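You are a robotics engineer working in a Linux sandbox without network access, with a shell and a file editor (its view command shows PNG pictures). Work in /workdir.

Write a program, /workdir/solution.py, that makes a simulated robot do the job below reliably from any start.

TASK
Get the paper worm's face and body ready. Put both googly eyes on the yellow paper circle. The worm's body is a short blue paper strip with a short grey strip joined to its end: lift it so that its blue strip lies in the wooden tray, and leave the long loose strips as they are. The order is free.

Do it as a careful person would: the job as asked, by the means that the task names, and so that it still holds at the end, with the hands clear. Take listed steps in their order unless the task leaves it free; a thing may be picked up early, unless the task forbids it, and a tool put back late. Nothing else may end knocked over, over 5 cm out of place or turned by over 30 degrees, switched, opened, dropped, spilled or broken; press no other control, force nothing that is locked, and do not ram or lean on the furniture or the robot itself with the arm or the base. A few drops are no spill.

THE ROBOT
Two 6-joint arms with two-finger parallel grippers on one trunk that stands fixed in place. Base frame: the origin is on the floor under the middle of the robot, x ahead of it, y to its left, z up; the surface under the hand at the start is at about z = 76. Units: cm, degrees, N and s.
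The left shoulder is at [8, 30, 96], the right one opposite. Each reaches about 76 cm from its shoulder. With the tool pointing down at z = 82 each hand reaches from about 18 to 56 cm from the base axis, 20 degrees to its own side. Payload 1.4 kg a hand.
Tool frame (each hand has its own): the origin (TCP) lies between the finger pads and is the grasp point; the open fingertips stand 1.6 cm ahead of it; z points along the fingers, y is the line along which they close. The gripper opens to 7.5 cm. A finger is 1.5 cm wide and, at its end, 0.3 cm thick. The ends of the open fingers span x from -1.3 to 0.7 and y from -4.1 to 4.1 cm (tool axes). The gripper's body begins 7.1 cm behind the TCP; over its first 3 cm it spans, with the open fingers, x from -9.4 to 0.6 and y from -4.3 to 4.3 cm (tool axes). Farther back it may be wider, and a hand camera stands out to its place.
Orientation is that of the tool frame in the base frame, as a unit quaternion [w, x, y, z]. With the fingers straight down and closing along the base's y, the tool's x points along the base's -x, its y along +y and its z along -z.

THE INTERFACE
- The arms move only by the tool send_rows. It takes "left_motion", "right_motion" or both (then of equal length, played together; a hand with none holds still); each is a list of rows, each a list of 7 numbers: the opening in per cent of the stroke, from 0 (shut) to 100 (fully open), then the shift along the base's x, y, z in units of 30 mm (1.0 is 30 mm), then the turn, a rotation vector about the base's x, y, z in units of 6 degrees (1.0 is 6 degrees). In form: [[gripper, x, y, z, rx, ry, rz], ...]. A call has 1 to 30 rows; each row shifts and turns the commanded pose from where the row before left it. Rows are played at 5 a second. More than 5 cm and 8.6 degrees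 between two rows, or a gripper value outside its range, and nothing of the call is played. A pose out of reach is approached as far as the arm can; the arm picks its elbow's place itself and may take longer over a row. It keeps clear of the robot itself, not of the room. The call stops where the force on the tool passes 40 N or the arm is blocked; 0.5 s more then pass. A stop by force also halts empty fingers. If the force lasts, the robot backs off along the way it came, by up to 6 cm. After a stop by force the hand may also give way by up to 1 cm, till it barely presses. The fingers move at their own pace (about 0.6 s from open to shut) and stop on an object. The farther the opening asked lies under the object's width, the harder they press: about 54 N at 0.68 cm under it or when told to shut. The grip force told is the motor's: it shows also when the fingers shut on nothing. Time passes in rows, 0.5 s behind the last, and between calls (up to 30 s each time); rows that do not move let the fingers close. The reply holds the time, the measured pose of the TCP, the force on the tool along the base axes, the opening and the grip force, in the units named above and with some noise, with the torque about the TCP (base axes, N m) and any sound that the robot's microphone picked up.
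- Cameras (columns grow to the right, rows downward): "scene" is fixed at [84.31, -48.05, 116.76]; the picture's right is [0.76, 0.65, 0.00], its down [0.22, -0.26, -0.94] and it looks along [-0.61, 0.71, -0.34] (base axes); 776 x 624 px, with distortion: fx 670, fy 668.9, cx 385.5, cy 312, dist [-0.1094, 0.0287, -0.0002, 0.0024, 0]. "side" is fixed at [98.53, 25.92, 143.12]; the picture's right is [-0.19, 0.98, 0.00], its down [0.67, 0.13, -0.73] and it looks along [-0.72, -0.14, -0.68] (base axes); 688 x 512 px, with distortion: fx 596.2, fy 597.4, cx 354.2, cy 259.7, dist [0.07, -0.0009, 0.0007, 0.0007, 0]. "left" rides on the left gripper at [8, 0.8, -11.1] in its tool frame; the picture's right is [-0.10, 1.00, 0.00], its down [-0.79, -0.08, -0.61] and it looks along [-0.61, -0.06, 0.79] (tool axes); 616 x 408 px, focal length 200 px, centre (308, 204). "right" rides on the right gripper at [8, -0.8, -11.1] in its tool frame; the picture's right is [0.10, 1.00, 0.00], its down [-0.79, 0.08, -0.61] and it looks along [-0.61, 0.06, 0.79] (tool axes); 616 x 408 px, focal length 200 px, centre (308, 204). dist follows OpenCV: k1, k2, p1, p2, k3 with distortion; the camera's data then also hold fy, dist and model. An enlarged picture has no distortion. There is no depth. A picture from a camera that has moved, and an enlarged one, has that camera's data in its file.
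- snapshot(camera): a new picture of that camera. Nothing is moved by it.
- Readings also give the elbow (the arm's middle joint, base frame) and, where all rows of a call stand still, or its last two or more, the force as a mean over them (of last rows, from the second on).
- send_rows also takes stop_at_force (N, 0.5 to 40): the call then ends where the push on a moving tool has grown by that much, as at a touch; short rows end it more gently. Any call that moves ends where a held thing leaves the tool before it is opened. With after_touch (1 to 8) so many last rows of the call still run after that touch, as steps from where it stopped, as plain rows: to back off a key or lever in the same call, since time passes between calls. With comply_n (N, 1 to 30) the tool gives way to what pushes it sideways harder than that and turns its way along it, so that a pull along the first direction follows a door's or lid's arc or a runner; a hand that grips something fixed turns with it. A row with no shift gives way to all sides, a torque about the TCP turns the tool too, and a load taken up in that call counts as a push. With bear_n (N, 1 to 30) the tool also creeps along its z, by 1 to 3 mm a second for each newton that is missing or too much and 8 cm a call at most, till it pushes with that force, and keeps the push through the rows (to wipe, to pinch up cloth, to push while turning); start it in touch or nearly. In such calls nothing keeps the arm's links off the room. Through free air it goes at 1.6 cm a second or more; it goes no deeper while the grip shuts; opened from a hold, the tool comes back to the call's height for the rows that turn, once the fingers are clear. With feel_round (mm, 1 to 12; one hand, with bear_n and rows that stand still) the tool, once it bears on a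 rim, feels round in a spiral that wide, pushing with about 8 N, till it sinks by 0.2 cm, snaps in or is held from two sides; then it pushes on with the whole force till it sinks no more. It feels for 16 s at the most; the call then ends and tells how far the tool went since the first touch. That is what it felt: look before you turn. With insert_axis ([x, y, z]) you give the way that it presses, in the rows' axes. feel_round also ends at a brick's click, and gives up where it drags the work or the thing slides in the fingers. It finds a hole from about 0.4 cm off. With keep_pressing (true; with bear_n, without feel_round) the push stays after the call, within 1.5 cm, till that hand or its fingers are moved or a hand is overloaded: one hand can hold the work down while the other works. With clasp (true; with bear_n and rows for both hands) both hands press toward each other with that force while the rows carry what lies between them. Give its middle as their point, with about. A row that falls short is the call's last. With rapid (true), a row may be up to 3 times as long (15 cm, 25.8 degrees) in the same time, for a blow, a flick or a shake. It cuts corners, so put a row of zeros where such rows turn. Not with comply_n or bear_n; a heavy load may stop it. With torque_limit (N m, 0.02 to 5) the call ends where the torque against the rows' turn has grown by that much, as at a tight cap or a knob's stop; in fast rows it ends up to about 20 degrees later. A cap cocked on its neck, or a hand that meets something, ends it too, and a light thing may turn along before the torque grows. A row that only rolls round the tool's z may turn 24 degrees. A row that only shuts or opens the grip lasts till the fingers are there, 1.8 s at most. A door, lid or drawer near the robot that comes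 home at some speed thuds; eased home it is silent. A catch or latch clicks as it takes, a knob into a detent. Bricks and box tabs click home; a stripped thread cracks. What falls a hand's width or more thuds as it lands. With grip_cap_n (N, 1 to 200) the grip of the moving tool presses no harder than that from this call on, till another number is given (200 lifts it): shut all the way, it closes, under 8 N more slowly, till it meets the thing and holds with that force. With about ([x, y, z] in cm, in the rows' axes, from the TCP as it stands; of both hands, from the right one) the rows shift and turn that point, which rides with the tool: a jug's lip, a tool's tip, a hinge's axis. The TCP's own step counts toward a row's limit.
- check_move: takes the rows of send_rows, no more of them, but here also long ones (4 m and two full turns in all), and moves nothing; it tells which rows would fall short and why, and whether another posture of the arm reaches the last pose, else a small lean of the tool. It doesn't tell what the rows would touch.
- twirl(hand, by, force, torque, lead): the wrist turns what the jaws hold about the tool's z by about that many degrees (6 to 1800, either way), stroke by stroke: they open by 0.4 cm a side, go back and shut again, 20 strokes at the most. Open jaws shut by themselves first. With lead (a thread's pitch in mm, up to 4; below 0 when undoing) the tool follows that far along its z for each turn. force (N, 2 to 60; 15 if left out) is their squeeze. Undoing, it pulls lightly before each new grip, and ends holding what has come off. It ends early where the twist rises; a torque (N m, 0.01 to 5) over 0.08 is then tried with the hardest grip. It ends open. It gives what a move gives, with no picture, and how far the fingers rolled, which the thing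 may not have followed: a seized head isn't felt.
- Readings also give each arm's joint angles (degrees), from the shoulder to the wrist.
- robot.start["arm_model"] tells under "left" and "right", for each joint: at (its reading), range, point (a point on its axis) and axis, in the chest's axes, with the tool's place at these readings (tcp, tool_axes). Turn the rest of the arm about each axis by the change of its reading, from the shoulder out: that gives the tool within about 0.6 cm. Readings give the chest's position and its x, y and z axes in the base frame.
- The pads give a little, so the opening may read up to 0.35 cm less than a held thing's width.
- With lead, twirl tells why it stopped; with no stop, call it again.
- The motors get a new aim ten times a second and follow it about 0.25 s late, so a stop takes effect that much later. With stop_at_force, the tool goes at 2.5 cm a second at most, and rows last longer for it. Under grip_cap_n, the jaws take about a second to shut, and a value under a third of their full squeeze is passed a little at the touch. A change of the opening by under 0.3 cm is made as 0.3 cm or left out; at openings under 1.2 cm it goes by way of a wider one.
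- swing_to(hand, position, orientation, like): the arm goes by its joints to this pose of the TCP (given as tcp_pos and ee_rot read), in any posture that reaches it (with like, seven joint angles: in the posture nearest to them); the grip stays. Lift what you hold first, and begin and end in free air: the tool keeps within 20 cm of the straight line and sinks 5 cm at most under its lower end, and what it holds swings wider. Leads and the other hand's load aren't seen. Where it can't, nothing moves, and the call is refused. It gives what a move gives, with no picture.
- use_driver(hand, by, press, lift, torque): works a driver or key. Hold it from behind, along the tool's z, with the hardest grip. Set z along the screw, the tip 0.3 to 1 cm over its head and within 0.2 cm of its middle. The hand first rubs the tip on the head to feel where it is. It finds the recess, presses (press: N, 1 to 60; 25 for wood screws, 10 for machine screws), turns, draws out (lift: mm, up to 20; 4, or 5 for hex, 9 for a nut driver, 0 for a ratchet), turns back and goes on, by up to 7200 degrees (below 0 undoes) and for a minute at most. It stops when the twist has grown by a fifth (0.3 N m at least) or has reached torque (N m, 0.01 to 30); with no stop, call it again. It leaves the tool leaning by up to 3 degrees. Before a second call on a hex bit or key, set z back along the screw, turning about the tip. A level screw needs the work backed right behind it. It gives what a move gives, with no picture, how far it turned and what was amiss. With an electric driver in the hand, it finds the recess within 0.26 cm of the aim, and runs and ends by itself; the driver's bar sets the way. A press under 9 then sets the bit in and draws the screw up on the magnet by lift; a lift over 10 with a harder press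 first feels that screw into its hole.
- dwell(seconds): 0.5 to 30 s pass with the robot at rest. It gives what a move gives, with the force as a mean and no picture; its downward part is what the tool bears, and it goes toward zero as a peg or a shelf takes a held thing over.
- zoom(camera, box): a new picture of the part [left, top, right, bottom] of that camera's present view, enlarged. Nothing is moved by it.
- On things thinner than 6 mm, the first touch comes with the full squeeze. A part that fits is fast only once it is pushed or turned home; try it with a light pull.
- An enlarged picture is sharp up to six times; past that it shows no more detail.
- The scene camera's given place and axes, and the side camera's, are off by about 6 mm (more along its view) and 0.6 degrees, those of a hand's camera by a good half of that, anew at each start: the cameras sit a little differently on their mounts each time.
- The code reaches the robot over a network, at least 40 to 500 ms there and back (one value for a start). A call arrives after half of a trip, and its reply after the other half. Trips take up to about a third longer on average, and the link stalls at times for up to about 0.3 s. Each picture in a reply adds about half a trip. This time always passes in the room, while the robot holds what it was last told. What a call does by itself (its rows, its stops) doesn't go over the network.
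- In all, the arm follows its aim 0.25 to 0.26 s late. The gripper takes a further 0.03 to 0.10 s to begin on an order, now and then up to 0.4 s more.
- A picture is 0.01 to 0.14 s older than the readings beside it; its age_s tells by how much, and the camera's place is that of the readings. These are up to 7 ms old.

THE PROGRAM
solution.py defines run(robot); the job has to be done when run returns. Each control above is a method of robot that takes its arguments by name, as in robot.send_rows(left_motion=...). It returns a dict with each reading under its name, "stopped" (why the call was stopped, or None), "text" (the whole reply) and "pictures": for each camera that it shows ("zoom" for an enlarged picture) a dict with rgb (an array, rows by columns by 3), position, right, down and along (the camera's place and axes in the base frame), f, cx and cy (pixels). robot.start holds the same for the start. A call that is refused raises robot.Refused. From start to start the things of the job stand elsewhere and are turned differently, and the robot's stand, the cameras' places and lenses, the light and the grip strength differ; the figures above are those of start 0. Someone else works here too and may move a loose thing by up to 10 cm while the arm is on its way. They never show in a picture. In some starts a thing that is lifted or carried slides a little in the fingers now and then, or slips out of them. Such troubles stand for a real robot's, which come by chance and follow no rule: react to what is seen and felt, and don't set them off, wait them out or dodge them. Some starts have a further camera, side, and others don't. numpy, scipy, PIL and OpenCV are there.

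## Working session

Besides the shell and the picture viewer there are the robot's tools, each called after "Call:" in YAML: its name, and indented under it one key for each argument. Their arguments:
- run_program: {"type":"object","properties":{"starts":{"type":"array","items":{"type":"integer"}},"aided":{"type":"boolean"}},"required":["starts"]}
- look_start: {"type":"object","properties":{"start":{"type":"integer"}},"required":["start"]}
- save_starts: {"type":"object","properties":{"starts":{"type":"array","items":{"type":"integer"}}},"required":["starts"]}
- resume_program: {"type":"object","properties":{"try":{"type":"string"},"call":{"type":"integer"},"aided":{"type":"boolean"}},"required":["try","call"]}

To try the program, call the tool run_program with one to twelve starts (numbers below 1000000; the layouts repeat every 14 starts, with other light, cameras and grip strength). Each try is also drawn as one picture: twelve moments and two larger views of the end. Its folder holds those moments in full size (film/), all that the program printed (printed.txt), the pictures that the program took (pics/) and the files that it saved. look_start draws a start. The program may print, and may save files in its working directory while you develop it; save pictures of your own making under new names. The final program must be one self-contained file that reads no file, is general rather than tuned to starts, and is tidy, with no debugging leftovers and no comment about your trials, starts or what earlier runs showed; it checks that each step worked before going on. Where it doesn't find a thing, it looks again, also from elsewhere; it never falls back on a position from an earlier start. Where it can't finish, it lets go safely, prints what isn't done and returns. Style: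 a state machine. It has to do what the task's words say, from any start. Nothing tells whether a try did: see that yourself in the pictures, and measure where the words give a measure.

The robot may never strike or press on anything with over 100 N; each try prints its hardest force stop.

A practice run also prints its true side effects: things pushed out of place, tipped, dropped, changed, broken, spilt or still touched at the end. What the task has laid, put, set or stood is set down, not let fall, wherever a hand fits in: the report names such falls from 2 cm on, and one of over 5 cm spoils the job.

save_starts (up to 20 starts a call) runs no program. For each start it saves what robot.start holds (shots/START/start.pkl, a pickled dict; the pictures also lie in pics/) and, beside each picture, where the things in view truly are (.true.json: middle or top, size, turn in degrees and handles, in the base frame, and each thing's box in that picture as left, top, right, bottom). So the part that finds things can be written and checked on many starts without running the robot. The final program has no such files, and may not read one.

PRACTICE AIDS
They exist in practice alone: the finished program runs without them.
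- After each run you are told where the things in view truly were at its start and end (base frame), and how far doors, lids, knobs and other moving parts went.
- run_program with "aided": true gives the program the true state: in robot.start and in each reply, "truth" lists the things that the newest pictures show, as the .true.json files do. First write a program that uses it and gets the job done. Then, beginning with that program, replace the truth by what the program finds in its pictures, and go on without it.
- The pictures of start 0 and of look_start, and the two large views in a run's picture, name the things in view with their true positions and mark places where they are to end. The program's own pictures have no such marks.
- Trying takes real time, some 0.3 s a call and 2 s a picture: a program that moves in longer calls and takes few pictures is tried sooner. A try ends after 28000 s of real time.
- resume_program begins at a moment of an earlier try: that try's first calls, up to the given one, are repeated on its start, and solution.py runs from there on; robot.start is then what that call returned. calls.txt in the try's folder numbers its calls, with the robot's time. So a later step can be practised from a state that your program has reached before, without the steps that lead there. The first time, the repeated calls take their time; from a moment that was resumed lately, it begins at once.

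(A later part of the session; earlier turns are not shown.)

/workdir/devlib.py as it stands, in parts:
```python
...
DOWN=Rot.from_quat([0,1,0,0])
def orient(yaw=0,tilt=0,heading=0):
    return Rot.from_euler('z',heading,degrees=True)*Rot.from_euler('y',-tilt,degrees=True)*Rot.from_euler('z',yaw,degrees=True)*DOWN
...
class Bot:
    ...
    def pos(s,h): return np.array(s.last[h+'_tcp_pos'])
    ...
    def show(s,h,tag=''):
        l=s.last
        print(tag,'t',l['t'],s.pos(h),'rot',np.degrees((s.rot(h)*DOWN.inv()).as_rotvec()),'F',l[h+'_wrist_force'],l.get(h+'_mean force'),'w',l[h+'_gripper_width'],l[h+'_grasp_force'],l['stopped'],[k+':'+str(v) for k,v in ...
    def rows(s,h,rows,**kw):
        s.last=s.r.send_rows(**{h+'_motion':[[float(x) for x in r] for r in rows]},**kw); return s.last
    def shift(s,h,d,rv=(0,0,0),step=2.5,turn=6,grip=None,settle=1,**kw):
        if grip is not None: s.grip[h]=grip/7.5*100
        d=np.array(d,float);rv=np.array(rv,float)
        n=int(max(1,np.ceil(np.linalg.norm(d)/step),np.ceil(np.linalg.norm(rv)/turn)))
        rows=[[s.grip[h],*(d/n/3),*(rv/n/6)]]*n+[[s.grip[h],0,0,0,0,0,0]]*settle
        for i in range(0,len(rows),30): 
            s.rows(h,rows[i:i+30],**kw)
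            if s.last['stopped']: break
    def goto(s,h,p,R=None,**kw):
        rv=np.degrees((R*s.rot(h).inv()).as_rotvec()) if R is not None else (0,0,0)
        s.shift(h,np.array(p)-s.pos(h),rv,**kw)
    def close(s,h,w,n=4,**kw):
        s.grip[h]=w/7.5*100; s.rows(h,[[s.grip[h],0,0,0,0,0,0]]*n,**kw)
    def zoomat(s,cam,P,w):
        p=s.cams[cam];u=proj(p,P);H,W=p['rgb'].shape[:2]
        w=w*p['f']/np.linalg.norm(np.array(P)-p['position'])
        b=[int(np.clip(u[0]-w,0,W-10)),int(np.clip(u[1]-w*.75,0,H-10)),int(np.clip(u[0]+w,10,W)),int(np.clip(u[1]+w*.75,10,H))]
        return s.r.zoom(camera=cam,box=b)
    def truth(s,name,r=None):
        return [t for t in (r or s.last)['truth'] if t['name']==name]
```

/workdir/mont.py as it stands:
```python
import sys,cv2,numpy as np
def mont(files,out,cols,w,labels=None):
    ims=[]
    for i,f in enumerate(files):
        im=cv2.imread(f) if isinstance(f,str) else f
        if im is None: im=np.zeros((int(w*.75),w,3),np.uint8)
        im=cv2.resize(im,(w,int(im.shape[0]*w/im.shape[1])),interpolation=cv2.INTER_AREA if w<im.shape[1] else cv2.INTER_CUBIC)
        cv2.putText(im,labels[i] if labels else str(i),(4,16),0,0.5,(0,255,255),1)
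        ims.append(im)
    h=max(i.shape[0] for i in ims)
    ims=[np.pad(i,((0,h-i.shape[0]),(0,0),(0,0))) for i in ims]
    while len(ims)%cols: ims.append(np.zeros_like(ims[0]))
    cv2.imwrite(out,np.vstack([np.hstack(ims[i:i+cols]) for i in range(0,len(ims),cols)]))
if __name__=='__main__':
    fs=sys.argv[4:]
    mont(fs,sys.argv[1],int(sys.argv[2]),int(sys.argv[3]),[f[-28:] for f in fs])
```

Call:
run_program:
  starts: [9]
  aided: true

```text
start 9: the program ran to its end; ended at 40 s after 33 calls; force stops 0; side effects: none; picture: runs/003_start9/film.png
truly, at the start (base frame, cm): googly eye middle [24.0, 17.0, 76.2], turned -90.0 degrees; paper circle middle [33.0, 13.0, 76.0], its own corners [[31.1, 14.9, 76.0], [31.1, 11.1, 76.0], [34.9, 11.1, 76.0], [34.9, 14.9, 76.0]], 100% lying open; googly eye middle [24.0, 9.0, 76.2], turned -90.0 degrees; folded paper strip middle [54.4, 26.8, 76.4], its own corners [[43.7, 24.1, 76.0], [58.9, 26.1, 76.2], [62.1, 29.5, 76.3], [43.6, 26.8, 76.1]], 94% lying open; wooden tray top [32.9, 28.4, 76.5], turned -84.0 degrees; wooden tray middle [32.9, 28.4, 77.2], turned -84.0 degrees; glue cap middle [54.0, -7.0, 83.4], turned -90.0 degrees; glue stick middle [54.0, -7.0, 80.3], turned -90.0 degrees; glue stick knob middle [54.0, -7.0, 76.6], turned to -0.0 degrees (shut 0.0, open 360.0); paper strip middle [58.7, 10.4, 76.1], its own corners [[68.0, 22.2, 76.1], [47.8, 0.4, 76.1], [49.6, -1.4, 76.1], [69.8, 20.5, 76.1]], 100% lying open; paper slip middle [46.5, -27.0, 76.0], its own corners [[42.4, -22.0, 76.0], [43.2, -32.5, 76.0], [50.6, -32.0, 76.0], [49.8, -21.5, 76.0]], 100% lying open; paper strip middle [63.6, 8.4, 76.1], its own corners [[71.6, 21.1, 76.3], [53.6, -2.6, 76.2], [55.6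, -4.2, 76.1], [73.7, 19.4, 76.0]], 100% lying open; pen cap middle [44.7, 60.5, 76.6], turned -171.0 degrees; jar cap middle [66.3, 6.4, 79.4], turned -90.0 degrees; jar cap middle [67.1, 3.4, 79.4], turned -90.0 degrees; paper strip middle [58.8, 40.9, 76.1], its own corners [[73.7, 39.6, 76.2], [44.4, 44.6, 76.2], [44.0, 41.9, 76.1], [73.2, 37.1, 76.1]], 100% lying open
truly, at the end (base frame, cm): googly eye middle [24.0, 17.0, 76.2], turned -90.0 degrees; paper circle middle [33.0, 13.0, 76.0], its own corners [[31.1, 14.9, 76.0], [31.1, 11.1, 76.0], [34.9, 11.1, 76.0], [34.9, 14.9, 76.0]], 100% lying open; googly eye middle [24.0, 9.0, 76.2], turned -90.0 degrees; folded paper strip middle [54.1, 26.5, 76.8], its own corners [[43.5, 24.0, 76.0], [58.7, 25.9, 76.2], [61.8, 29.3, 76.3], [43.4, 26.5, 77.1]], 87% lying open; wooden tray top [32.9, 28.4, 76.5], turned -84.0 degrees; folded paper strip middle [60.5, 33.6, 76.5], its own corners [[60.0, 41.9, 76.3], [58.5, 25.7, 76.2], [61.5, 29.3, 76.2], [63.3, 44.3, 76.1]], 92% lying open; paper strip middle [58.8, 40.9, 76.1], its own corners [[73.7, 39.6, 76.2], [44.4, 44.6, 76.2], [44.0, 41.9, 76.1], [73.2, 37.1, 76.1]], 100% lying open; paper strip middle [58.7, 10.4, 76.1], its own corners [[68.0, 22.2, 76.1], [47.8, 0.4, 76.1], [49.6, -1.4, 76.1], [69.8, 20.5, 76.1]], 100% lying open; wooden tray middle [32.9, 28.4, 77.2], turned -84.0 degrees; paper strip middle [59.1, 41.8, 76.1], its own corners [[74.0, 42.8, 76.3], [44.3, 43.1, 76.1], [44.3, 40.5, 76.1], [74.0, 40.6, 76.2]], 100% lying open; paper strip middle [63.8, 38.2, 76.1], its own corners [[78.3, 35.2, 76.1], [50.1, 44.1, 76.4], [49.3, 41.2, 76.3], [77.5, 32.4, 76.1]], 100% lying open; paper strip middle [64.3, 12.5, 76.1], its own corners [[73.7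, 24.1, 76.2], [53.2, 2.6, 76.2], [55.1, 0.8, 76.1], [75.5, 22.2, 76.0]], 100% lying open; paper strip middle [59.2, 44.6, 76.0], its own corners [[74.1, 45.7, 76.1], [44.3, 45.9, 76.1], [44.3, 43.3, 76.1], [74.0, 43.1, 76.1]], 100% lying open; paper strip middle [63.6, 8.4, 76.1], its own corners [[71.6, 21.1, 76.3], [53.6, -2.6, 76.2], [55.6, -4.2, 76.1], [73.7, 19.4, 76.0]], 100% lying open; paper strip middle [66.3, 10.5, 76.1], its own corners [[75.0, 23.0, 76.2], [55.5, -0.3, 76.2], [58.1, -2.2, 76.1], [76.9, 21.2, 76.1]], 100% lying open; paper strip middle [66.0, 9.9, 76.1], its own corners [[74.8, 22.2, 76.1], [55.4, -0.8, 76.2], [57.5, -2.6, 76.2], [76.7, 20.4, 76.1]], 100% lying open
truly, parts that move: glue stick knob turns from 0 (shut) to 360 (open) degrees: -0 at the start, -0 to -0 on the way, -0 at the end
6, 26.8, 76.4], [43.7, 24.1, 76.0]], 'top_z': 77.2, 'own_corners': [[43.7, 24.1, 76.0], [58.9, 25.8, 76.3], [62.2, 29.0, 76.3], [43.6, 26.8, 76.4]], 'lies_open': 0.92}, {'name': 'folded paper strip', 'centre': [61.2, 33.4, 76.5], 'corners': [[64.9, 43.9, 76.1], [62.2, 44.2, 76.1], [58.7, 25.6, 76.3], [61.6, 25.6, 76.2]], 'top_z': 77.3, 'own_corners': [[61.4, 41.8, 76.3], [58.7, 25.6, 76.3], [61.9, 29.0, 76.2], [64.9, 43.9, 76.1]], 'lies_open': 0.94}]
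close t 29.1 [51.15 25.84 77.61] rot [-0.34 -0.8   4.81] F [-3.7, 1.2, 0.8] [-3.27, 0.49, 0.83] w 2.11 0.2 None []
[{'name': 'folded paper strip', 'centre': [54.3, 26.5, 76.7], 'corners': [[61.8, 25.8, 76.2], [62.0, 28.9, 76.2], [43.5, 26.8, 76.4], [43.7, 24.1, 76.0]], 'top_z': 77.5, 'own_corners': [[43.7, 24.1, 76.0], [58.7, 25.7, 76.3], [62.0, 28.9, 76.2], [43.5, 26.8, 76.4]], 'lies_open': 0.91}, {'name': 'folded paper strip', 'centre': [61.1, 33.3, 76.4], 'corners': [[64.9, 43.7, 76.1], [62.2, 44.1, 76.1], [58.5, 25.5, 76.3], [61.5, 25.5, 76.2]], 'top_z': 77.2, 'own_corners': [[61.3, 41.7, 76.3], [58.5, 25.5, 76.3], [61.7, 29.0, 76.2], [64.9, 43.7, 76.1]], 'lies_open': 0.94}]
close t 31.1 [51.17 25.83 77.61] rot [-0.23 -0.8   4.81] F [-1.5, 1.1, 1.3] [-0.88, 0.41, 0.37] w 1.32 0.5 None []
[{'name': 'folded paper strip', 'centre': [54.2, 26.7, 76.7], 'corners': [[61.8, 26.2, 76.2], [61.8, 29.4, 76.2], [43.6, 27.0, 76.2], [43.7, 24.3, 76.0]], 'top_z': 77.8, 'own_corners': [[43.7, 24.3, 76.0], [58.7, 26.0, 76.3], [61.8, 29.4, 76.2], [43.6, 27.0, 76.2]], 'lies_open': 0.81}, {'name': 'folded paper strip', 'centre': [60.6, 33.7, 76.4], 'corners': [[63.7, 44.4, 76.1], [60.9, 44.6, 76.1], [58.5, 25.8, 76.3], [61.4, 26.0, 76.2]], 'top_z': 77.3, 'own_corners': [[60.3, 42.1, 76.3], [58.5, 25.8, 76.3], [61.5, 29.4, 76.1], [63.7, 44.4, 76.1]], 'lies_open': 0.94}]
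lift t 33.8 [50.62 25.89 82.32] rot [0.   0.8  4.81] F [0.4, 0.6, -1.1] None w 1.32 0.4 None []
[{'name': 'folded paper strip', 'centre': [53.5, 26.7, 80.9], 'corners': [[60.8, 26.1, 79.6], [60.9, 29.2, 79.3], [43.1, 27.1, 80.8], [43.2, 24.4, 80.4]], 'top_z': 82.3, 'own_corners': [[43.2, 24.4, 80.4], [57.8, 25.9, 79.8], [60.9, 29.2, 79.3], [43.1, 27.1, 80.8]], 'lies_open': 0.78}, {'name': 'folded paper strip', 'centre': [59.7, 33.5, 78.6], 'corners': [[62.8, 43.8, 76.1], [60.0, 44.0, 76.1], [57.6, 25.7, 79.8], [60.5, 25.8, 79.6]], 'top_z': 79.9, 'own_corners': [[59.4, 41.6, 76.8], [57.6, 25.7, 79.8], [60.6, 29.2, 79.2], [62.8, 43.8, 76.1]], 'lies_open': 0.92}]
```

```bash
cd /workdir; cut -c1-230 runs/003_start9/printed.txt; ls runs/003_start9/pics/*zoom.png | wc -l; python3 mont.py v/a.png 4 480 runs/003_start9/pics/*zoom.png
```

```text
 t 3.5 [51.   26.16 86.39] rot [-0.11 -0.46  4.81] F [-9.0, 1.6, -0.3] None w 4.49 0.0 None []
 t 5.0 [51.27 25.92 80.06] rot [0.   0.   5.16] F [-6.5, 0.6, 1.0] None w 4.49 0.0 None []
 t 6.1 [50.75 25.99 79.41] rot [0.11 0.92 5.16] F [3.2, 0.5, 0.3] None w 4.49 0.1 None []
 t 7.2 [50.81 26.   79.44] rot [0.11 0.69 4.93] F [4.3, -0.7, -0.6] None w 4.49 0.1 None []
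down t 9.0 [50.83 26.03 79.11] rot [0.23 0.57 4.93] F [5.8, -0.6, -0.7] [7.17, -0.21, -0.85] w 4.49 0.1 None []
down t 10.5 [50.9  26.02 78.88] rot [0.11 0.34 4.93] F [4.8, 0.5, -0.4] [5.28, -0.46, -0.18] w 4.49 0.1 None []
down t 12.1 [50.84 26.   78.64] rot [0.11 0.23 4.93] F [5.5, 0.7, -1.4] [4.85, -0.43, 0.02] w 4.49 0.1 None []
down t 13.6 [51.06 26.   78.48] rot [ 0.11 -0.34  4.93] F [3.9, -1.0, 0.6] [3.48, -0.27, 0.48] w 4.49 0.1 None []
down t 15.1 [51.2  25.96 78.41] rot [ 0.   -0.57  4.93] F [1.4, 0.5, 0.0] [0.87, 0.23, 0.99] w 4.49 0.0 None []
down t 16.6 [51.21 25.98 78.09] rot [ 0.   -0.8   4.93] F [1.2, 0.1, 1.2] [0.36, 0.2, 1.34] w 4.49 0.1 None []
down t 18.1 [51.37 25.91 78.02] rot [ 0.   -1.15  4.93] F [-0.8, 1.4, 2.1] [-1.53, 0.38, 1.67] w 4.49 0.0 None []
down t 19.6 [51.31 25.93 77.59] rot [-0.11 -1.03  4.93] F [-3.0, 0.2, 3.1] [-3.81, 0.32, 2.22] w 4.49 0.0 None []
down t 21.1 [51.33 25.93 77.56] rot [ 0.   -1.15  4.93] F [-2.7, 0.9, 3.8] [-2.22, 0.57, 3.71] w 4.49 0.1 None []
up t 23.3 [51.27 25.93 77.62] rot [ 0.   -1.03  4.93] F [-2.5, 0.5, 0.2] [-3.05, 0.78, 0.99] w 4.49 0.0 None []
close t 25.0 [51.34 25.78 77.59] rot [-0.46 -1.15  4.93] F [4.7, -0.6, 1.6] [4.83, -0.23, 1.78] w 3.01 0.8 None []
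[{'name': 'folded paper strip', 'centre': [54.4, 26.7, 76.4], 'corners': [[62.0, 26.3, 76.2], [62.1, 29.4, 76.4], [43.6, 26.7, 76.1], [43.8, 23.9, 76.0]], 'top_z': 76.9, 'own_corners': [[43.8, 23.9, 76.0], [59.0, 26.1, 76.2], [62.
close t 27.0 [51.35 25.78 77.59] rot [-0.46 -1.26  4.81] F [6.7, 0.4, 1.1] [6.33, -0.18, 1.47] w 2.62 0.0 None []
[{'name': 'folded paper strip', 'centre': [54.4, 26.6, 76.6], 'corners': [[62.0, 25.9, 76.2], [62.2, 29.0, 76.3], [43.6, 26.8, 76.4], [43.7, 24.1, 76.0]], 'top_z': 77.2, 'own_corners': [[43.7, 24.1, 76.0], [58.9, 25.8, 76.3], [62.
close t 29.1 [51.15 25.84 77.61] rot [-0.34 -0.8   4.81] F [-3.7, 1.2, 0.8] [-3.27, 0.49, 0.83] w 2.11 0.2 None []
[{'name': 'folded paper strip', 'centre': [54.3, 26.5, 76.7], 'corners': [[61.8, 25.8, 76.2], [62.0, 28.9, 76.2], [43.5, 26.8, 76.4], [43.7, 24.1, 76.0]], 'top_z': 77.5, 'own_corners': [[43.7, 24.1, 76.0], [58.7, 25.7, 76.3], [62.
close t 31.1 [51.17 25.83 77.61] rot [-0.23 -0.8   4.81] F [-1.5, 1.1, 1.3] [-0.88, 0.41, 0.37] w 1.32 0.5 None []
[{'name': 'folded paper strip', 'centre': [54.2, 26.7, 76.7], 'corners': [[61.8, 26.2, 76.2], [61.8, 29.4, 76.2], [43.6, 27.0, 76.2], [43.7, 24.3, 76.0]], 'top_z': 77.8, 'own_corners': [[43.7, 24.3, 76.0], [58.7, 26.0, 76.3], [61.
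lift t 33.8 [50.62 25.89 82.32] rot [0.   0.8  4.81] F [0.4, 0.6, -1.1] None w 1.32 0.4 None []
[{'name': 'folded paper strip', 'centre': [53.5, 26.7, 80.9], 'corners': [[60.8, 26.1, 79.6], [60.9, 29.2, 79.3], [43.1, 27.1, 80.8], [43.2, 24.4, 80.4]], 'top_z': 82.3, 'own_corners': [[43.2, 24.4, 80.4], [57.8, 25.9, 79.8], [60.
11
```

View /workdir/v/a.png

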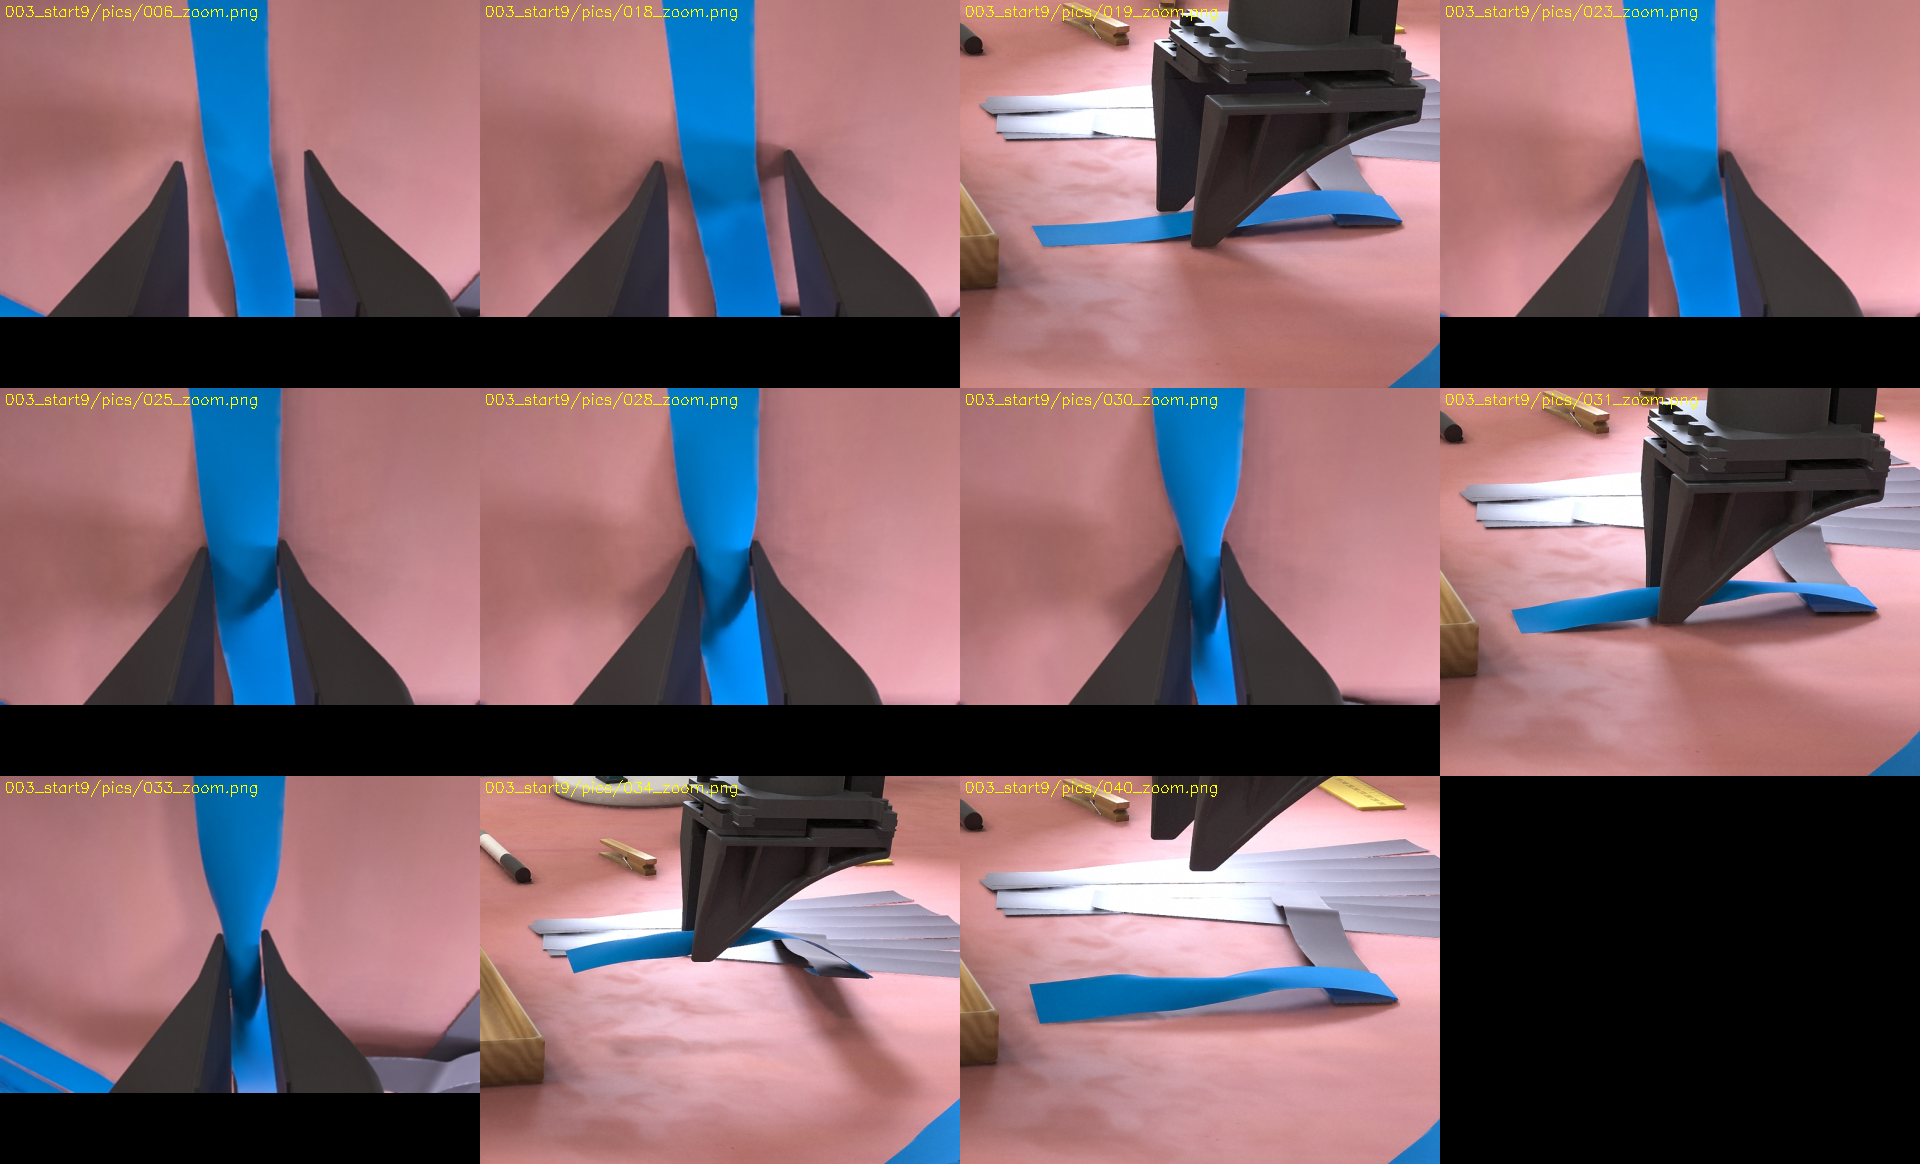

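```bash
cd /workdir; cat > kin.py <<'E'
import numpy as np, pickle
from scipy.spatial.transform import Rotation as Rot
from scipy.optimize import least_squares
from devlib import orient, DOWN
d=pickle.load(open('shots/0/start.pkl','rb'))
CH=np.array([0,0,96.])
def fk(h,q):
    m=d['arm_model'][h];R=np.eye(3);t=np.zeros(3)
    for i in range(7):
        a=np.array(m['axis'][i])
        if not a.any(): continue
        Ri=Rot.from_rotvec(a/np.linalg.norm(a)*np.radians(q[i]-m['at'][i])).as_matrix();p=np.array(m['point'][i])
        t=t+R@(p-Ri@p);R=R@Ri
    return R@m['tcp']+t+CH, R@np.array(m['tool_axes']).T
IDX=[0,1,3,4,5,6]
def ik(h,p,R,q0=None):
    m=d['arm_model'][h];rg=np.array(m['range'])[IDX]
    def full(x):
        q=np.zeros(7);q[IDX]=x;return q
    def res(x):
        P,M=fk(h,full(x));return np.r_[P-p,Rot.from_matrix(M@R.as_matrix().T).as_rotvec()*30]
    x0=np.array(m['at'])[IDX] if q0 is None else np.clip(q0[IDX],rg[:,0]+.1,rg[:,1]-.1)
    o=least_squares(res,x0,bounds=(rg[:,0],rg[:,1]),max_nfev=60)
    return full(o.x),np.linalg.norm(o.fun)
if __name__=='__main__':
    for name,e in [('s7',(58.7,5.4)),('s4',(58.7,15.4)),('s0',(53.7,10.4)),('s13',(48.7,5.4))]:
        for s in (3,6,9,12):
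            p=np.array([e[0]+s,e[1]+s*.11,77.6]);out=[]
            for tilt in range(0,61,5):
                q,r=ik('left',p,orient(0,tilt,6))
                if r<.05 and q[3]>12: out.append(('edge',tilt,q.round()));break
            for az in (-90,-70,-50,-30):
              for roll in(90,-90):
                for tilt in range(40,66,5):
                    q,r=ik('left',p,orient(roll,tilt,az))
                    if r<.05 and q[3]>12: out.append(('face',az,roll,tilt));break
            print(name,s,out)
E
python3 kin.py
cat > exp.py <<'E'
def strip(b,r,tag):
    for t in b.truth('folded paper strip',r): print(tag,t['centre'],t['top_z'],t['own_corners'],t['lies_open'])
def run(robot):
    b=Bot(robot);h='left'
    b.goto(h,[51,26.0,86],orient(5),grip=4.5)
    b.goto(h,[51,26.0,80],orient(5))
    b.zoomat('scene',[52,26,77],11)
    for w in [2.5,2.3,2.1]:
        b.goto(h,[51,26.0,80],orient(5))
        b.shift(h,[0,0,-4],step=.5,stop_at_force=3,settle=0); b.show(h,'touch')
        b.close(h,w); b.show(h,'close')
        b.shift(h,[0,0,8],step=1); b.show(h,'lift')
        strip(b,b.zoomat('scene',[52,26,80],14),'up')
        b.shift(h,[0,0,-7.5],step=1); b.close(h,4.5); b.shift(h,[0,0,5]);strip(b,b.zoomat('scene',[52,26,77],11),'after')
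E
cat devlib.py exp.py > solution.py
```

```text
s7 3 [('edge', 35, array([ 27.,  72.,   0.,  42.,  36., 108.,  28.])), ('face', -70, 90, 45), ('face', -50, 90, 40), ('face', -50, -90, 40), ('face', -30, 90, 40), ('face', -30, -90, 40)]
s7 6 [('edge', 40, array([ 26.,  77.,   0.,  34.,  34., 110.,  25.])), ('face', -70, 90, 65), ('face', -50, 90, 40), ('face', -50, -90, 40), ('face', -30, 90, 40), ('face', -30, -90, 40)]
s7 9 [('edge', 50, array([ 25.,  76.,   0.,  41.,  18., 114.,  21.])), ('face', -50, 90, 50), ('face', -50, -90, 40), ('face', -30, 90, 40), ('face', -30, -90, 40)]
s7 12 [('edge', 55, array([ 24.,  84.,   0.,  28.,  17., 115.,  19.])), ('face', -50, 90, 65), ('face', -50, -90, 40), ('face', -30, 90, 45), ('face', -30, -90, 40)]
s4 3 [('edge', 25, array([15., 70.,  0., 43., 44., 99., 20.])), ('face', -70, 90, 45), ('face', -50, 90, 40), ('face', -50, -90, 55), ('face', -30, 90, 40), ('face', -30, -90, 40)]
s4 6 [('edge', 30, array([ 15.,  75.,   0.,  34.,  43., 100.,  18.])), ('face', -50, 90, 40), ('face', -50, -90, 55), ('face', -30, 90, 40), ('face', -30, -90, 40)]
s4 9 [('edge', 35, array([ 14.,  86.,   0.,  14.,  47., 101.,  17.])), ('face', -50, 90, 45), ('face', -50, -90, 60), ('face', -30, 90, 40), ('face', -30, -90, 40)]
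s4 12 [('edge', 45, array([ 14.,  78.,   0.,  34.,  25., 104.,  15.])), ('face', -50, 90, 60), ('face', -50, -90, 60), ('face', -30, 90, 40), ('face', -30, -90, 40)]
s0 3 [('edge', 15, array([21., 73.,  0., 34., 59., 97., 26.])), ('face', -70, 90, 40), ('face', -50, 90, 40), ('face', -50, -90, 40), ('face', -30, 90, 40), ('face', -30, -90, 40)]
s0 6 [('edge', 20, array([20., 81.,  0., 19., 62., 99., 25.])), ('face', -70, 90, 40), ('face', -50, 90, 40), ('face', -50, -90, 40), ('face', -30, 90, 40), ('face', -30, -90, 40)]
s0 9 [('edge', 30, array([ 20.,  72.,   0.,  39.,  42., 103.,  23.])), ('face', -70, 90, 50), ('face', -50, 90, 40), ('face', -50, -90, 40), ('face', -30, 90, 40), ('face', -30, -90, 40)]
s0 12 [('edge', 35, array([ 19.,  79.,   0.,  28.,  41., 104.,  21.])), ('face', -50, 90, 40), ('face', -50, -90, 45), ('face', -30, 90, 40), ('face', -30, -90, 40)]
s13 3 [('edge', 10, array([27., 70.,  0., 40., 61., 95., 33.])), ('face', -90, 90, 40), ('face', -70, 90, 40), ('face', -50, 90, 40), ('face', -50, -90, 40), ('face', -30, 90, 40), ('face', -30, -90, 40)]
s13 6 [('edge', 15, array([26., 74.,  0., 32., 61., 98., 31.])), ('face', -90, 90, 40), ('face', -70, 90, 40), ('face', -50, 90, 40), ('face', -50, -90, 40), ('face', -30, 90, 40), ('face', -30, -90, 40)]
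s13 9 [('edge', 20, array([ 25.,  84.,   0.,  14.,  65., 100.,  30.])), ('face', -70, 90, 40), ('face', -50, 90, 40), ('face', -50, -90, 40), ('face', -30, 90, 40), ('face', -30, -90, 40)]
s13 12 [('edge', 30, array([ 25.,  73.,   0.,  38.,  43., 105.,  28.])), ('face', -70, 90, 40), ('face', -50, 90, 40), ('face', -50, -90, 40), ('face', -30, 90, 40), ('face', -30, -90, 40)]
```

Call:
run_program:
  starts: [9]
  aided: true

```text
start 9: the program ran to its end; ended at 44 s after 30 calls; force stops 0; side effects: none; picture: runs/004_start9/film.png
truly, at the start (base frame, cm): googly eye middle [24.0, 17.0, 76.2], turned -90.0 degrees; paper circle middle [33.0, 13.0, 76.0], its own corners [[31.1, 14.9, 76.0], [31.1, 11.1, 76.0], [34.9, 11.1, 76.0], [34.9, 14.9, 76.0]], 100% lying open; googly eye middle [24.0, 9.0, 76.2], turned -90.0 degrees; folded paper strip middle [54.4, 26.8, 76.4], its own corners [[43.7, 24.1, 76.0], [58.9, 26.1, 76.2], [62.1, 29.5, 76.3], [43.6, 26.8, 76.1]], 94% lying open; wooden tray top [32.9, 28.4, 76.5], turned -84.0 degrees; wooden tray middle [32.9, 28.4, 77.2], turned -84.0 degrees; glue cap middle [54.0, -7.0, 83.4], turned -90.0 degrees; glue stick middle [54.0, -7.0, 80.3], turned -90.0 degrees; glue stick knob middle [54.0, -7.0, 76.6], turned to -0.0 degrees (shut 0.0, open 360.0); paper strip middle [58.7, 10.4, 76.1], its own corners [[68.0, 22.2, 76.1], [47.8, 0.4, 76.1], [49.6, -1.4, 76.1], [69.8, 20.5, 76.1]], 100% lying open; paper slip middle [46.5, -27.0, 76.0], its own corners [[42.4, -22.0, 76.0], [43.2, -32.5, 76.0], [50.6, -32.0, 76.0], [49.8, -21.5, 76.0]], 100% lying open; paper strip middle [63.6, 8.4, 76.1], its own corners [[71.6, 21.1, 76.3], [53.6, -2.6, 76.2], [55.6, -4.2, 76.1],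 [73.7, 19.4, 76.0]], 100% lying open; pen cap middle [44.7, 60.5, 76.6], turned -171.0 degrees; jar cap middle [66.3, 6.4, 79.4], turned -90.0 degrees; jar cap middle [67.1, 3.4, 79.4], turned -90.0 degrees; paper strip middle [58.8, 40.9, 76.1], its own corners [[73.7, 39.6, 76.2], [44.4, 44.6, 76.2], [44.0, 41.9, 76.1], [73.2, 37.1, 76.1]], 100% lying open
truly, at the end (base frame, cm): googly eye middle [24.0, 17.0, 76.2], turned -90.0 degrees; paper circle middle [33.0, 13.0, 76.0], its own corners [[31.1, 14.9, 76.0], [31.1, 11.1, 76.0], [34.9, 11.1, 76.0], [34.9, 14.9, 76.0]], 100% lying open; googly eye middle [24.0, 9.0, 76.2], turned -90.0 degrees; folded paper strip middle [54.4, 26.8, 76.4], its own corners [[43.7, 24.1, 76.0], [58.9, 26.1, 76.2], [62.1, 29.5, 76.3], [43.6, 26.8, 76.1]], 94% lying open; wooden tray top [32.9, 28.4, 76.5], turned -84.0 degrees; folded paper strip middle [61.0, 33.8, 76.5], its own corners [[60.7, 42.1, 76.3], [58.8, 25.9, 76.2], [61.8, 29.5, 76.3], [64.1, 44.4, 76.1]], 94% lying open; paper strip middle [58.8, 40.9, 76.1], its own corners [[73.7, 39.6, 76.2], [44.4, 44.6, 76.2], [44.0, 41.9, 76.1], [73.2, 37.1, 76.1]], 100% lying open; paper strip middle [58.7, 10.4, 76.1], its own corners [[68.0, 22.2, 76.1], [47.8, 0.4, 76.1], [49.6, -1.4, 76.1], [69.8, 20.5, 76.1]], 100% lying open; paper strip middle [59.1, 41.8, 76.1], its own corners [[74.0, 42.8, 76.3], [44.3, 43.1, 76.1], [44.3, 40.5, 76.1], [74.0, 40.6, 76.2]], 100% lying open; paper strip middle [63.8, 38.2, 76.1], its own corners [[78.3, 35.2, 76.1], [50.1, 44.1, 76.4], [49.3, 41.2, 76.3], [77.5, 32.4, 76.1]], 100% lying open; wooden tray middle [32.9, 28.4, 77.2], turned -84.0 degrees; paper strip middle [64.3, 12.5, 76.1], its own corners [[73.7, 24.1, 76.2],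 [53.2, 2.6, 76.2], [55.1, 0.8, 76.1], [75.5, 22.2, 76.0]], 100% lying open; paper strip middle [59.2, 44.6, 76.0], its own corners [[74.1, 45.7, 76.1], [44.3, 45.9, 76.1], [44.3, 43.3, 76.1], [74.0, 43.1, 76.1]], 100% lying open; paper strip middle [63.6, 8.4, 76.1], its own corners [[71.6, 21.1, 76.3], [53.6, -2.6, 76.2], [55.6, -4.2, 76.1], [73.7, 19.4, 76.0]], 100% lying open; paper strip middle [66.3, 10.5, 76.1], its own corners [[75.0, 23.0, 76.2], [55.5, -0.3, 76.2], [58.1, -2.2, 76.1], [76.9, 21.2, 76.1]], 100% lying open; paper strip middle [66.0, 9.9, 76.1], its own corners [[74.8, 22.2, 76.1], [55.4, -0.8, 76.2], [57.5, -2.6, 76.2], [76.7, 20.4, 76.1]], 100% lying open
truly, parts that move: glue stick knob turns from 0 (shut) to 360 (open) degrees: -0 at the start, -0 to -0 on the way, -0 at the end
7.4 [[60.7, 42.1, 76.3], [58.8, 25.9, 76.2], [61.8, 29.5, 76.3], [64.1, 44.4, 76.1]] 0.94
after [54.4, 26.8, 76.4] 76.9 [[43.7, 24.1, 76.0], [58.9, 26.1, 76.2], [62.1, 29.5, 76.3], [43.6, 26.8, 76.1]] 0.94
after [61.0, 33.8, 76.5] 77.4 [[60.7, 42.1, 76.3], [58.8, 25.9, 76.2], [61.8, 29.5, 76.3], [64.1, 44.4, 76.1]] 0.94
touch t 20.3 [51.13 25.95 80.71] rot [ 0.   -0.34  5.04] F [-4.5, 1.0, -0.4] None w 4.49 0.0 stopped in row 2 (left hand): the force on the tool changed by as much as was asked; the commanded pose now lies on the row's line, as far along as the tool got ["stopped in row 2 (left hand):the force on the tool changed by as much as was asked; the commanded pose now lies on the row's line, as far along as the tool got"]
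close t 22.0 [51.17 25.95 80.71] rot [ 0.   -0.46  5.04] F [0.2, 0.6, -0.6] [1.14, 0.05, 0.35] w 2.3 0.1 None []
lift t 24.5 [50.92 25.95 88.27] rot [ 0.   -0.23  5.16] F [-3.8, 0.2, -1.9] None w 2.3 0.0 None []
up [54.4, 26.8, 76.4] 76.9 [[43.7, 24.1, 76.0], [58.9, 26.1, 76.2], [62.1, 29.5, 76.3], [43.6, 26.8, 76.1]] 0.94
up [61.0, 33.8, 76.5] 77.4 [[60.7, 42.1, 76.3], [58.8, 25.9, 76.2], [61.8, 29.5, 76.3], [64.1, 44.4, 76.1]] 0.94
after [54.4, 26.8, 76.4] 76.9 [[43.7, 24.1, 76.0], [58.9, 26.1, 76.2], [62.1, 29.5, 76.3], [43.6, 26.8, 76.1]] 0.94
after [61.0, 33.8, 76.5] 77.4 [[60.7, 42.1, 76.3], [58.8, 25.9, 76.2], [61.8, 29.5, 76.3], [64.1, 44.4, 76.1]] 0.94
touch t 33.3 [51.08 25.97 81.12] rot [ 0.   -0.8   4.93] F [-2.3, 0.5, -0.6] None w 4.49 0.1 stopped in row 2 (left hand): the force on the tool changed by as much as was asked; the commanded pose now lies on the row's line, as far along as the tool got ["stopped in row 2 (left hand):the force on the tool changed by as much as was asked; the commanded pose now lies on the row's line, as far along as the tool got"]
close t 35.0 [51.06 25.98 81.14] rot [ 0.   -0.69  4.93] F [-5.8, 0.5, -1.9] [-6.18, 0.5, -0.64] w 2.1 0.0 None []
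lift t 37.5 [51.31 25.99 89.7 ] rot [-0.11 -1.6   4.81] F [-7.4, 0.4, -1.1] None w 2.1 0.1 None []
up [54.4, 26.8, 76.4] 76.9 [[43.7, 24.1, 76.0], [58.9, 26.1, 76.2], [62.1, 29.5, 76.3], [43.6, 26.8, 76.1]] 0.94
up [61.0, 33.8, 76.5] 77.4 [[60.7, 42.1, 76.3], [58.8, 25.9, 76.2], [61.8, 29.5, 76.3], [64.1, 44.4, 76.1]] 0.94
after [54.4, 26.8, 76.4] 76.9 [[43.7, 24.1, 76.0], [58.9, 26.1, 76.2], [62.1, 29.5, 76.3], [43.6, 26.8, 76.1]] 0.94
after [61.0, 33.8, 76.5] 77.4 [[60.7, 42.1, 76.3], [58.8, 25.9, 76.2], [61.8, 29.5, 76.3], [64.1, 44.4, 76.1]] 0.94
```

```bash
cd /workdir; cat > exp.py <<'E'
def strip(b,r,tag):
    for t in b.truth('folded paper strip',r)[:1]: print(tag,t['centre'],t['top_z'],t['own_corners'],t['lies_open'])
def run(robot):
    b=Bot(robot);h='left'
    cmd=b.pos(h)
    def sh(d,tag='',**kw):
        nonlocal cmd
        cmd=cmd+d; b.shift(h,d,**kw); print('err',b.pos(h)-cmd,end=' '); b.show(h,tag)
    sh(np.array([51,26.0,86])-cmd,rv=(0,0,5),grip=4.5)
    sh([0,0,0],'still');sh([0,0,0],'still')
    sh([0,0,-6],'down');sh([0,0,0],'still');sh([0,0,0],'still')
    b.last=robot.dwell(seconds=3);b.show(h,'dwell')
    for d in [(.3,0,0),(.3,0,0),(.3,0,0),(-.3,0,0),(-.3,0,0),(-.3,0,0),(0,.3,0),(0,.3,0),(0,-.3,0),(0,-.3,0),(0,0,.5),(0,0,.5),(0,0,-.5),(0,0,-.5)]:
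        sh(d,str(d))
    b.zoomat('scene',[52,26,77],11)
    for w,f in [(2.5,3),(2.3,2),(2.1,5)]:
        b.goto(h,[51,26.0,79],orient(5));b.show(h,'above')
        for i in range(2):
            b.rows(h,[[b.grip[h],0,0,0,0,0,0]]*8,bear_n=f); b.show(h,'bear')
        b.close(h,w); b.show(h,'close')
        b.shift(h,[0,0,8],step=1); b.show(h,'lift')
        strip(b,b.zoomat('scene',[52,26,80],14),'up')
        b.goto(h,[51,26,78.2],step=1); b.close(h,4.5); b.shift(h,[0,0,5]);strip(b,b.zoomat('scene',[52,26,77],11),'after')
    print('\n'*3+'.'*1500)
E
cat devlib.py exp.py > solution.py
```

```text
(no output)
```

Call:
run_program:
  starts: [9]
  aided: true

```text
start 9: the program ran to its end; ended at 75 s after 52 calls; force stops 0; side effects: none; picture: runs/005_start9/film.png
truly, at the start (base frame, cm): googly eye middle [24.0, 17.0, 76.2], turned -90.0 degrees; paper circle middle [33.0, 13.0, 76.0], its own corners [[31.1, 14.9, 76.0], [31.1, 11.1, 76.0], [34.9, 11.1, 76.0], [34.9, 14.9, 76.0]], 100% lying open; googly eye middle [24.0, 9.0, 76.2], turned -90.0 degrees; folded paper strip middle [54.4, 26.8, 76.4], its own corners [[43.7, 24.1, 76.0], [58.9, 26.1, 76.2], [62.1, 29.5, 76.3], [43.6, 26.8, 76.1]], 94% lying open; wooden tray top [32.9, 28.4, 76.5], turned -84.0 degrees; wooden tray middle [32.9, 28.4, 77.2], turned -84.0 degrees; glue cap middle [54.0, -7.0, 83.4], turned -90.0 degrees; glue stick middle [54.0, -7.0, 80.3], turned -90.0 degrees; glue stick knob middle [54.0, -7.0, 76.6], turned to -0.0 degrees (shut 0.0, open 360.0); paper strip middle [58.7, 10.4, 76.1], its own corners [[68.0, 22.2, 76.1], [47.8, 0.4, 76.1], [49.6, -1.4, 76.1], [69.8, 20.5, 76.1]], 100% lying open; paper slip middle [46.5, -27.0,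 76.0], its own corners [[42.4, -22.0, 76.0], [43.2, -32.5, 76.0], [50.6, -32.0, 76.0], [49.8, -21.5, 76.0]], 100% lying open; paper strip middle [63.6, 8.4, 76.1], its own corners [[71.6, 21.1, 76.3], [53.6, -2.6, 76.2], [55.6, -4.2, 76.1], [73.7, 19.4, 76.0]], 100% lying open; pen cap middle [44.7, 60.5, 76.6], turned -171.0 degrees; jar cap middle [66.3, 6.4, 79.4], turned -90.0 degrees; jar cap middle [67.1, 3.4, 79.4], turned -90.0 degrees; paper strip middle [58.8, 40.9, 76.1], its own corners [[73.7, 39.6, 76.2], [44.4, 44.6, 76.2], [44.0, 41.9, 76.1], [73.2, 37.1, 76.1]], 100% lying open
truly, at the end (base frame, cm): googly eye middle [24.0, 17.0, 76.2], turned -90.0 degrees; paper circle middle [33.0, 13.0, 76.0], its own corners [[31.1, 14.9, 76.0], [31.1, 11.1, 76.0], [34.9, 11.1, 76.0], [34.9, 14.9, 76.0]], 100% lying open; googly eye middle [24.0, 9.0, 76.2], turned -90.0 degrees; folded paper strip middle [53.3, 26.3, 76.4], its own corners [[42.5, 24.6, 76.0], [57.8, 25.2, 76.2], [61.3, 28.2, 76.3], [42.6, 27.3, 76.1]], 93% lying open; wooden tray top [32.9, 28.4, 76.5], turned -84.0 degrees; folded paper strip middle [60.5, 32.7, 76.5], its own corners [[61.0, 41.0, 76.4], [57.6, 25.0, 76.2], [61.0, 28.3, 76.2], [64.6, 43.0, 76.1]], 95% lying open; paper strip middle [58.8, 40.9, 76.1], its own corners [[73.7, 39.6, 76.2], [44.4, 44.6, 76.2], [44.0, 41.9, 76.1], [73.2, 37.1, 76.1]], 100% lying open; wooden tray middle [32.9, 28.4, 77.2], turned -84.0 degrees; paper strip middle [58.7, 10.4, 76.1], its own corners [[68.0, 22.2, 76.1], [47.8, 0.4, 76.1], [49.6, -1.4, 76.1], [69.8, 20.5, 76.1]], 100% lying open; paper strip middle [59.1, 41.8, 76.1], its own corners [[74.0, 42.8, 76.3], [44.3, 43.1, 76.1], [44.3, 40.5, 76.1], [74.0, 40.6, 76.2]], 100%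 lying open; paper strip middle [63.8, 38.2, 76.1], its own corners [[78.3, 35.2, 76.1], [50.1, 44.1, 76.4], [49.3, 41.2, 76.3], [77.5, 32.4, 76.1]], 100% lying open; paper strip middle [64.3, 12.5, 76.1], its own corners [[73.7, 24.1, 76.2], [53.2, 2.6, 76.2], [55.1, 0.8, 76.1], [75.5, 22.2, 76.0]], 100% lying open; paper strip middle [59.2, 44.6, 76.0], its own corners [[74.1, 45.7, 76.1], [44.3, 45.9, 76.1], [44.3, 43.3, 76.1], [74.0, 43.1, 76.1]], 100% lying open; paper strip middle [63.6, 8.4, 76.1], its own corners [[71.6, 21.1, 76.3], [53.6, -2.6, 76.2], [55.6, -4.2, 76.1], [73.7, 19.4, 76.0]], 100% lying open; paper strip middle [66.3, 10.5, 76.1], its own corners [[75.0, 23.0, 76.2], [55.5, -0.3, 76.2], [58.1, -2.2, 76.1], [76.9, 21.2, 76.1]], 100% lying open; paper strip middle [66.0, 9.9, 76.1], its own corners [[74.8, 22.2, 76.1], [55.4, -0.8, 76.2], [57.5, -2.6, 76.2], [76.7, 20.4, 76.1]], 100% lying open
truly, parts that move: glue stick knob turns from 0 (shut) to 360 (open) degrees: -0 at the start, -0 to -0 on the way, -0 at the end
3.4, 26.9, 76.1]] 0.96
above t 61.8 [51.57 25.97 80.78] rot [-0.23 -1.6   4.81] F [-2.9, -0.5, 1.4] None w 4.49 0.2 None []
bear t 64.1 [51.6  25.95 78.3 ] rot [-0.11 -1.49  4.81] F [-0.9, -0.2, 2.5] [-1.23, -0.13, 2.39] w 4.49 0.1 None []
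bear t 66.4 [51.69 25.99 77.49] rot [-0.11 -1.49  4.81] F [-0.4, 0.0, 5.8] [-1.06, 0.03, 4.35] w 4.49 0.1 None []
close t 68.1 [51.74 25.95 77.48] rot [-0.34 -1.83  4.81] F [5.7, -1.1, 6.4] [5.66, -0.84, 5.74] w 2.16 2.4 None []
lift t 70.0 [50.86 25.94 78.49] rot [-0.23  0.34  4.7 ] F [0.4, 0.0, 0.2] None w 2.1 0.0 stopped in row 4 (left hand): the held thing left the tool; the commanded pose is now the measured one ['stopped in row 4 (left hand):the held thing left the tool; the commanded pose is now the measured one']
up [53.3, 26.3, 77.1] 78.2 [[42.7, 24.6, 76.1], [57.6, 25.2, 76.3], [61.1, 28.3, 76.2], [42.8, 27.3, 76.5]] 0.87
after [53.3, 26.3, 76.4] 76.9 [[42.5, 24.6, 76.0], [57.8, 25.2, 76.2], [61.3, 28.2, 76.3], [42.6, 27.3, 76.1]] 0.93



............................................................................................................................................................................................................................................................................................................................................................................................................................................................................................................................................................................................................................................................................................................................................................................................................................................................................................................................................................................................................................................................................................................................................................................................................................................................................................................................................................................................................................................................................................................................................................
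```

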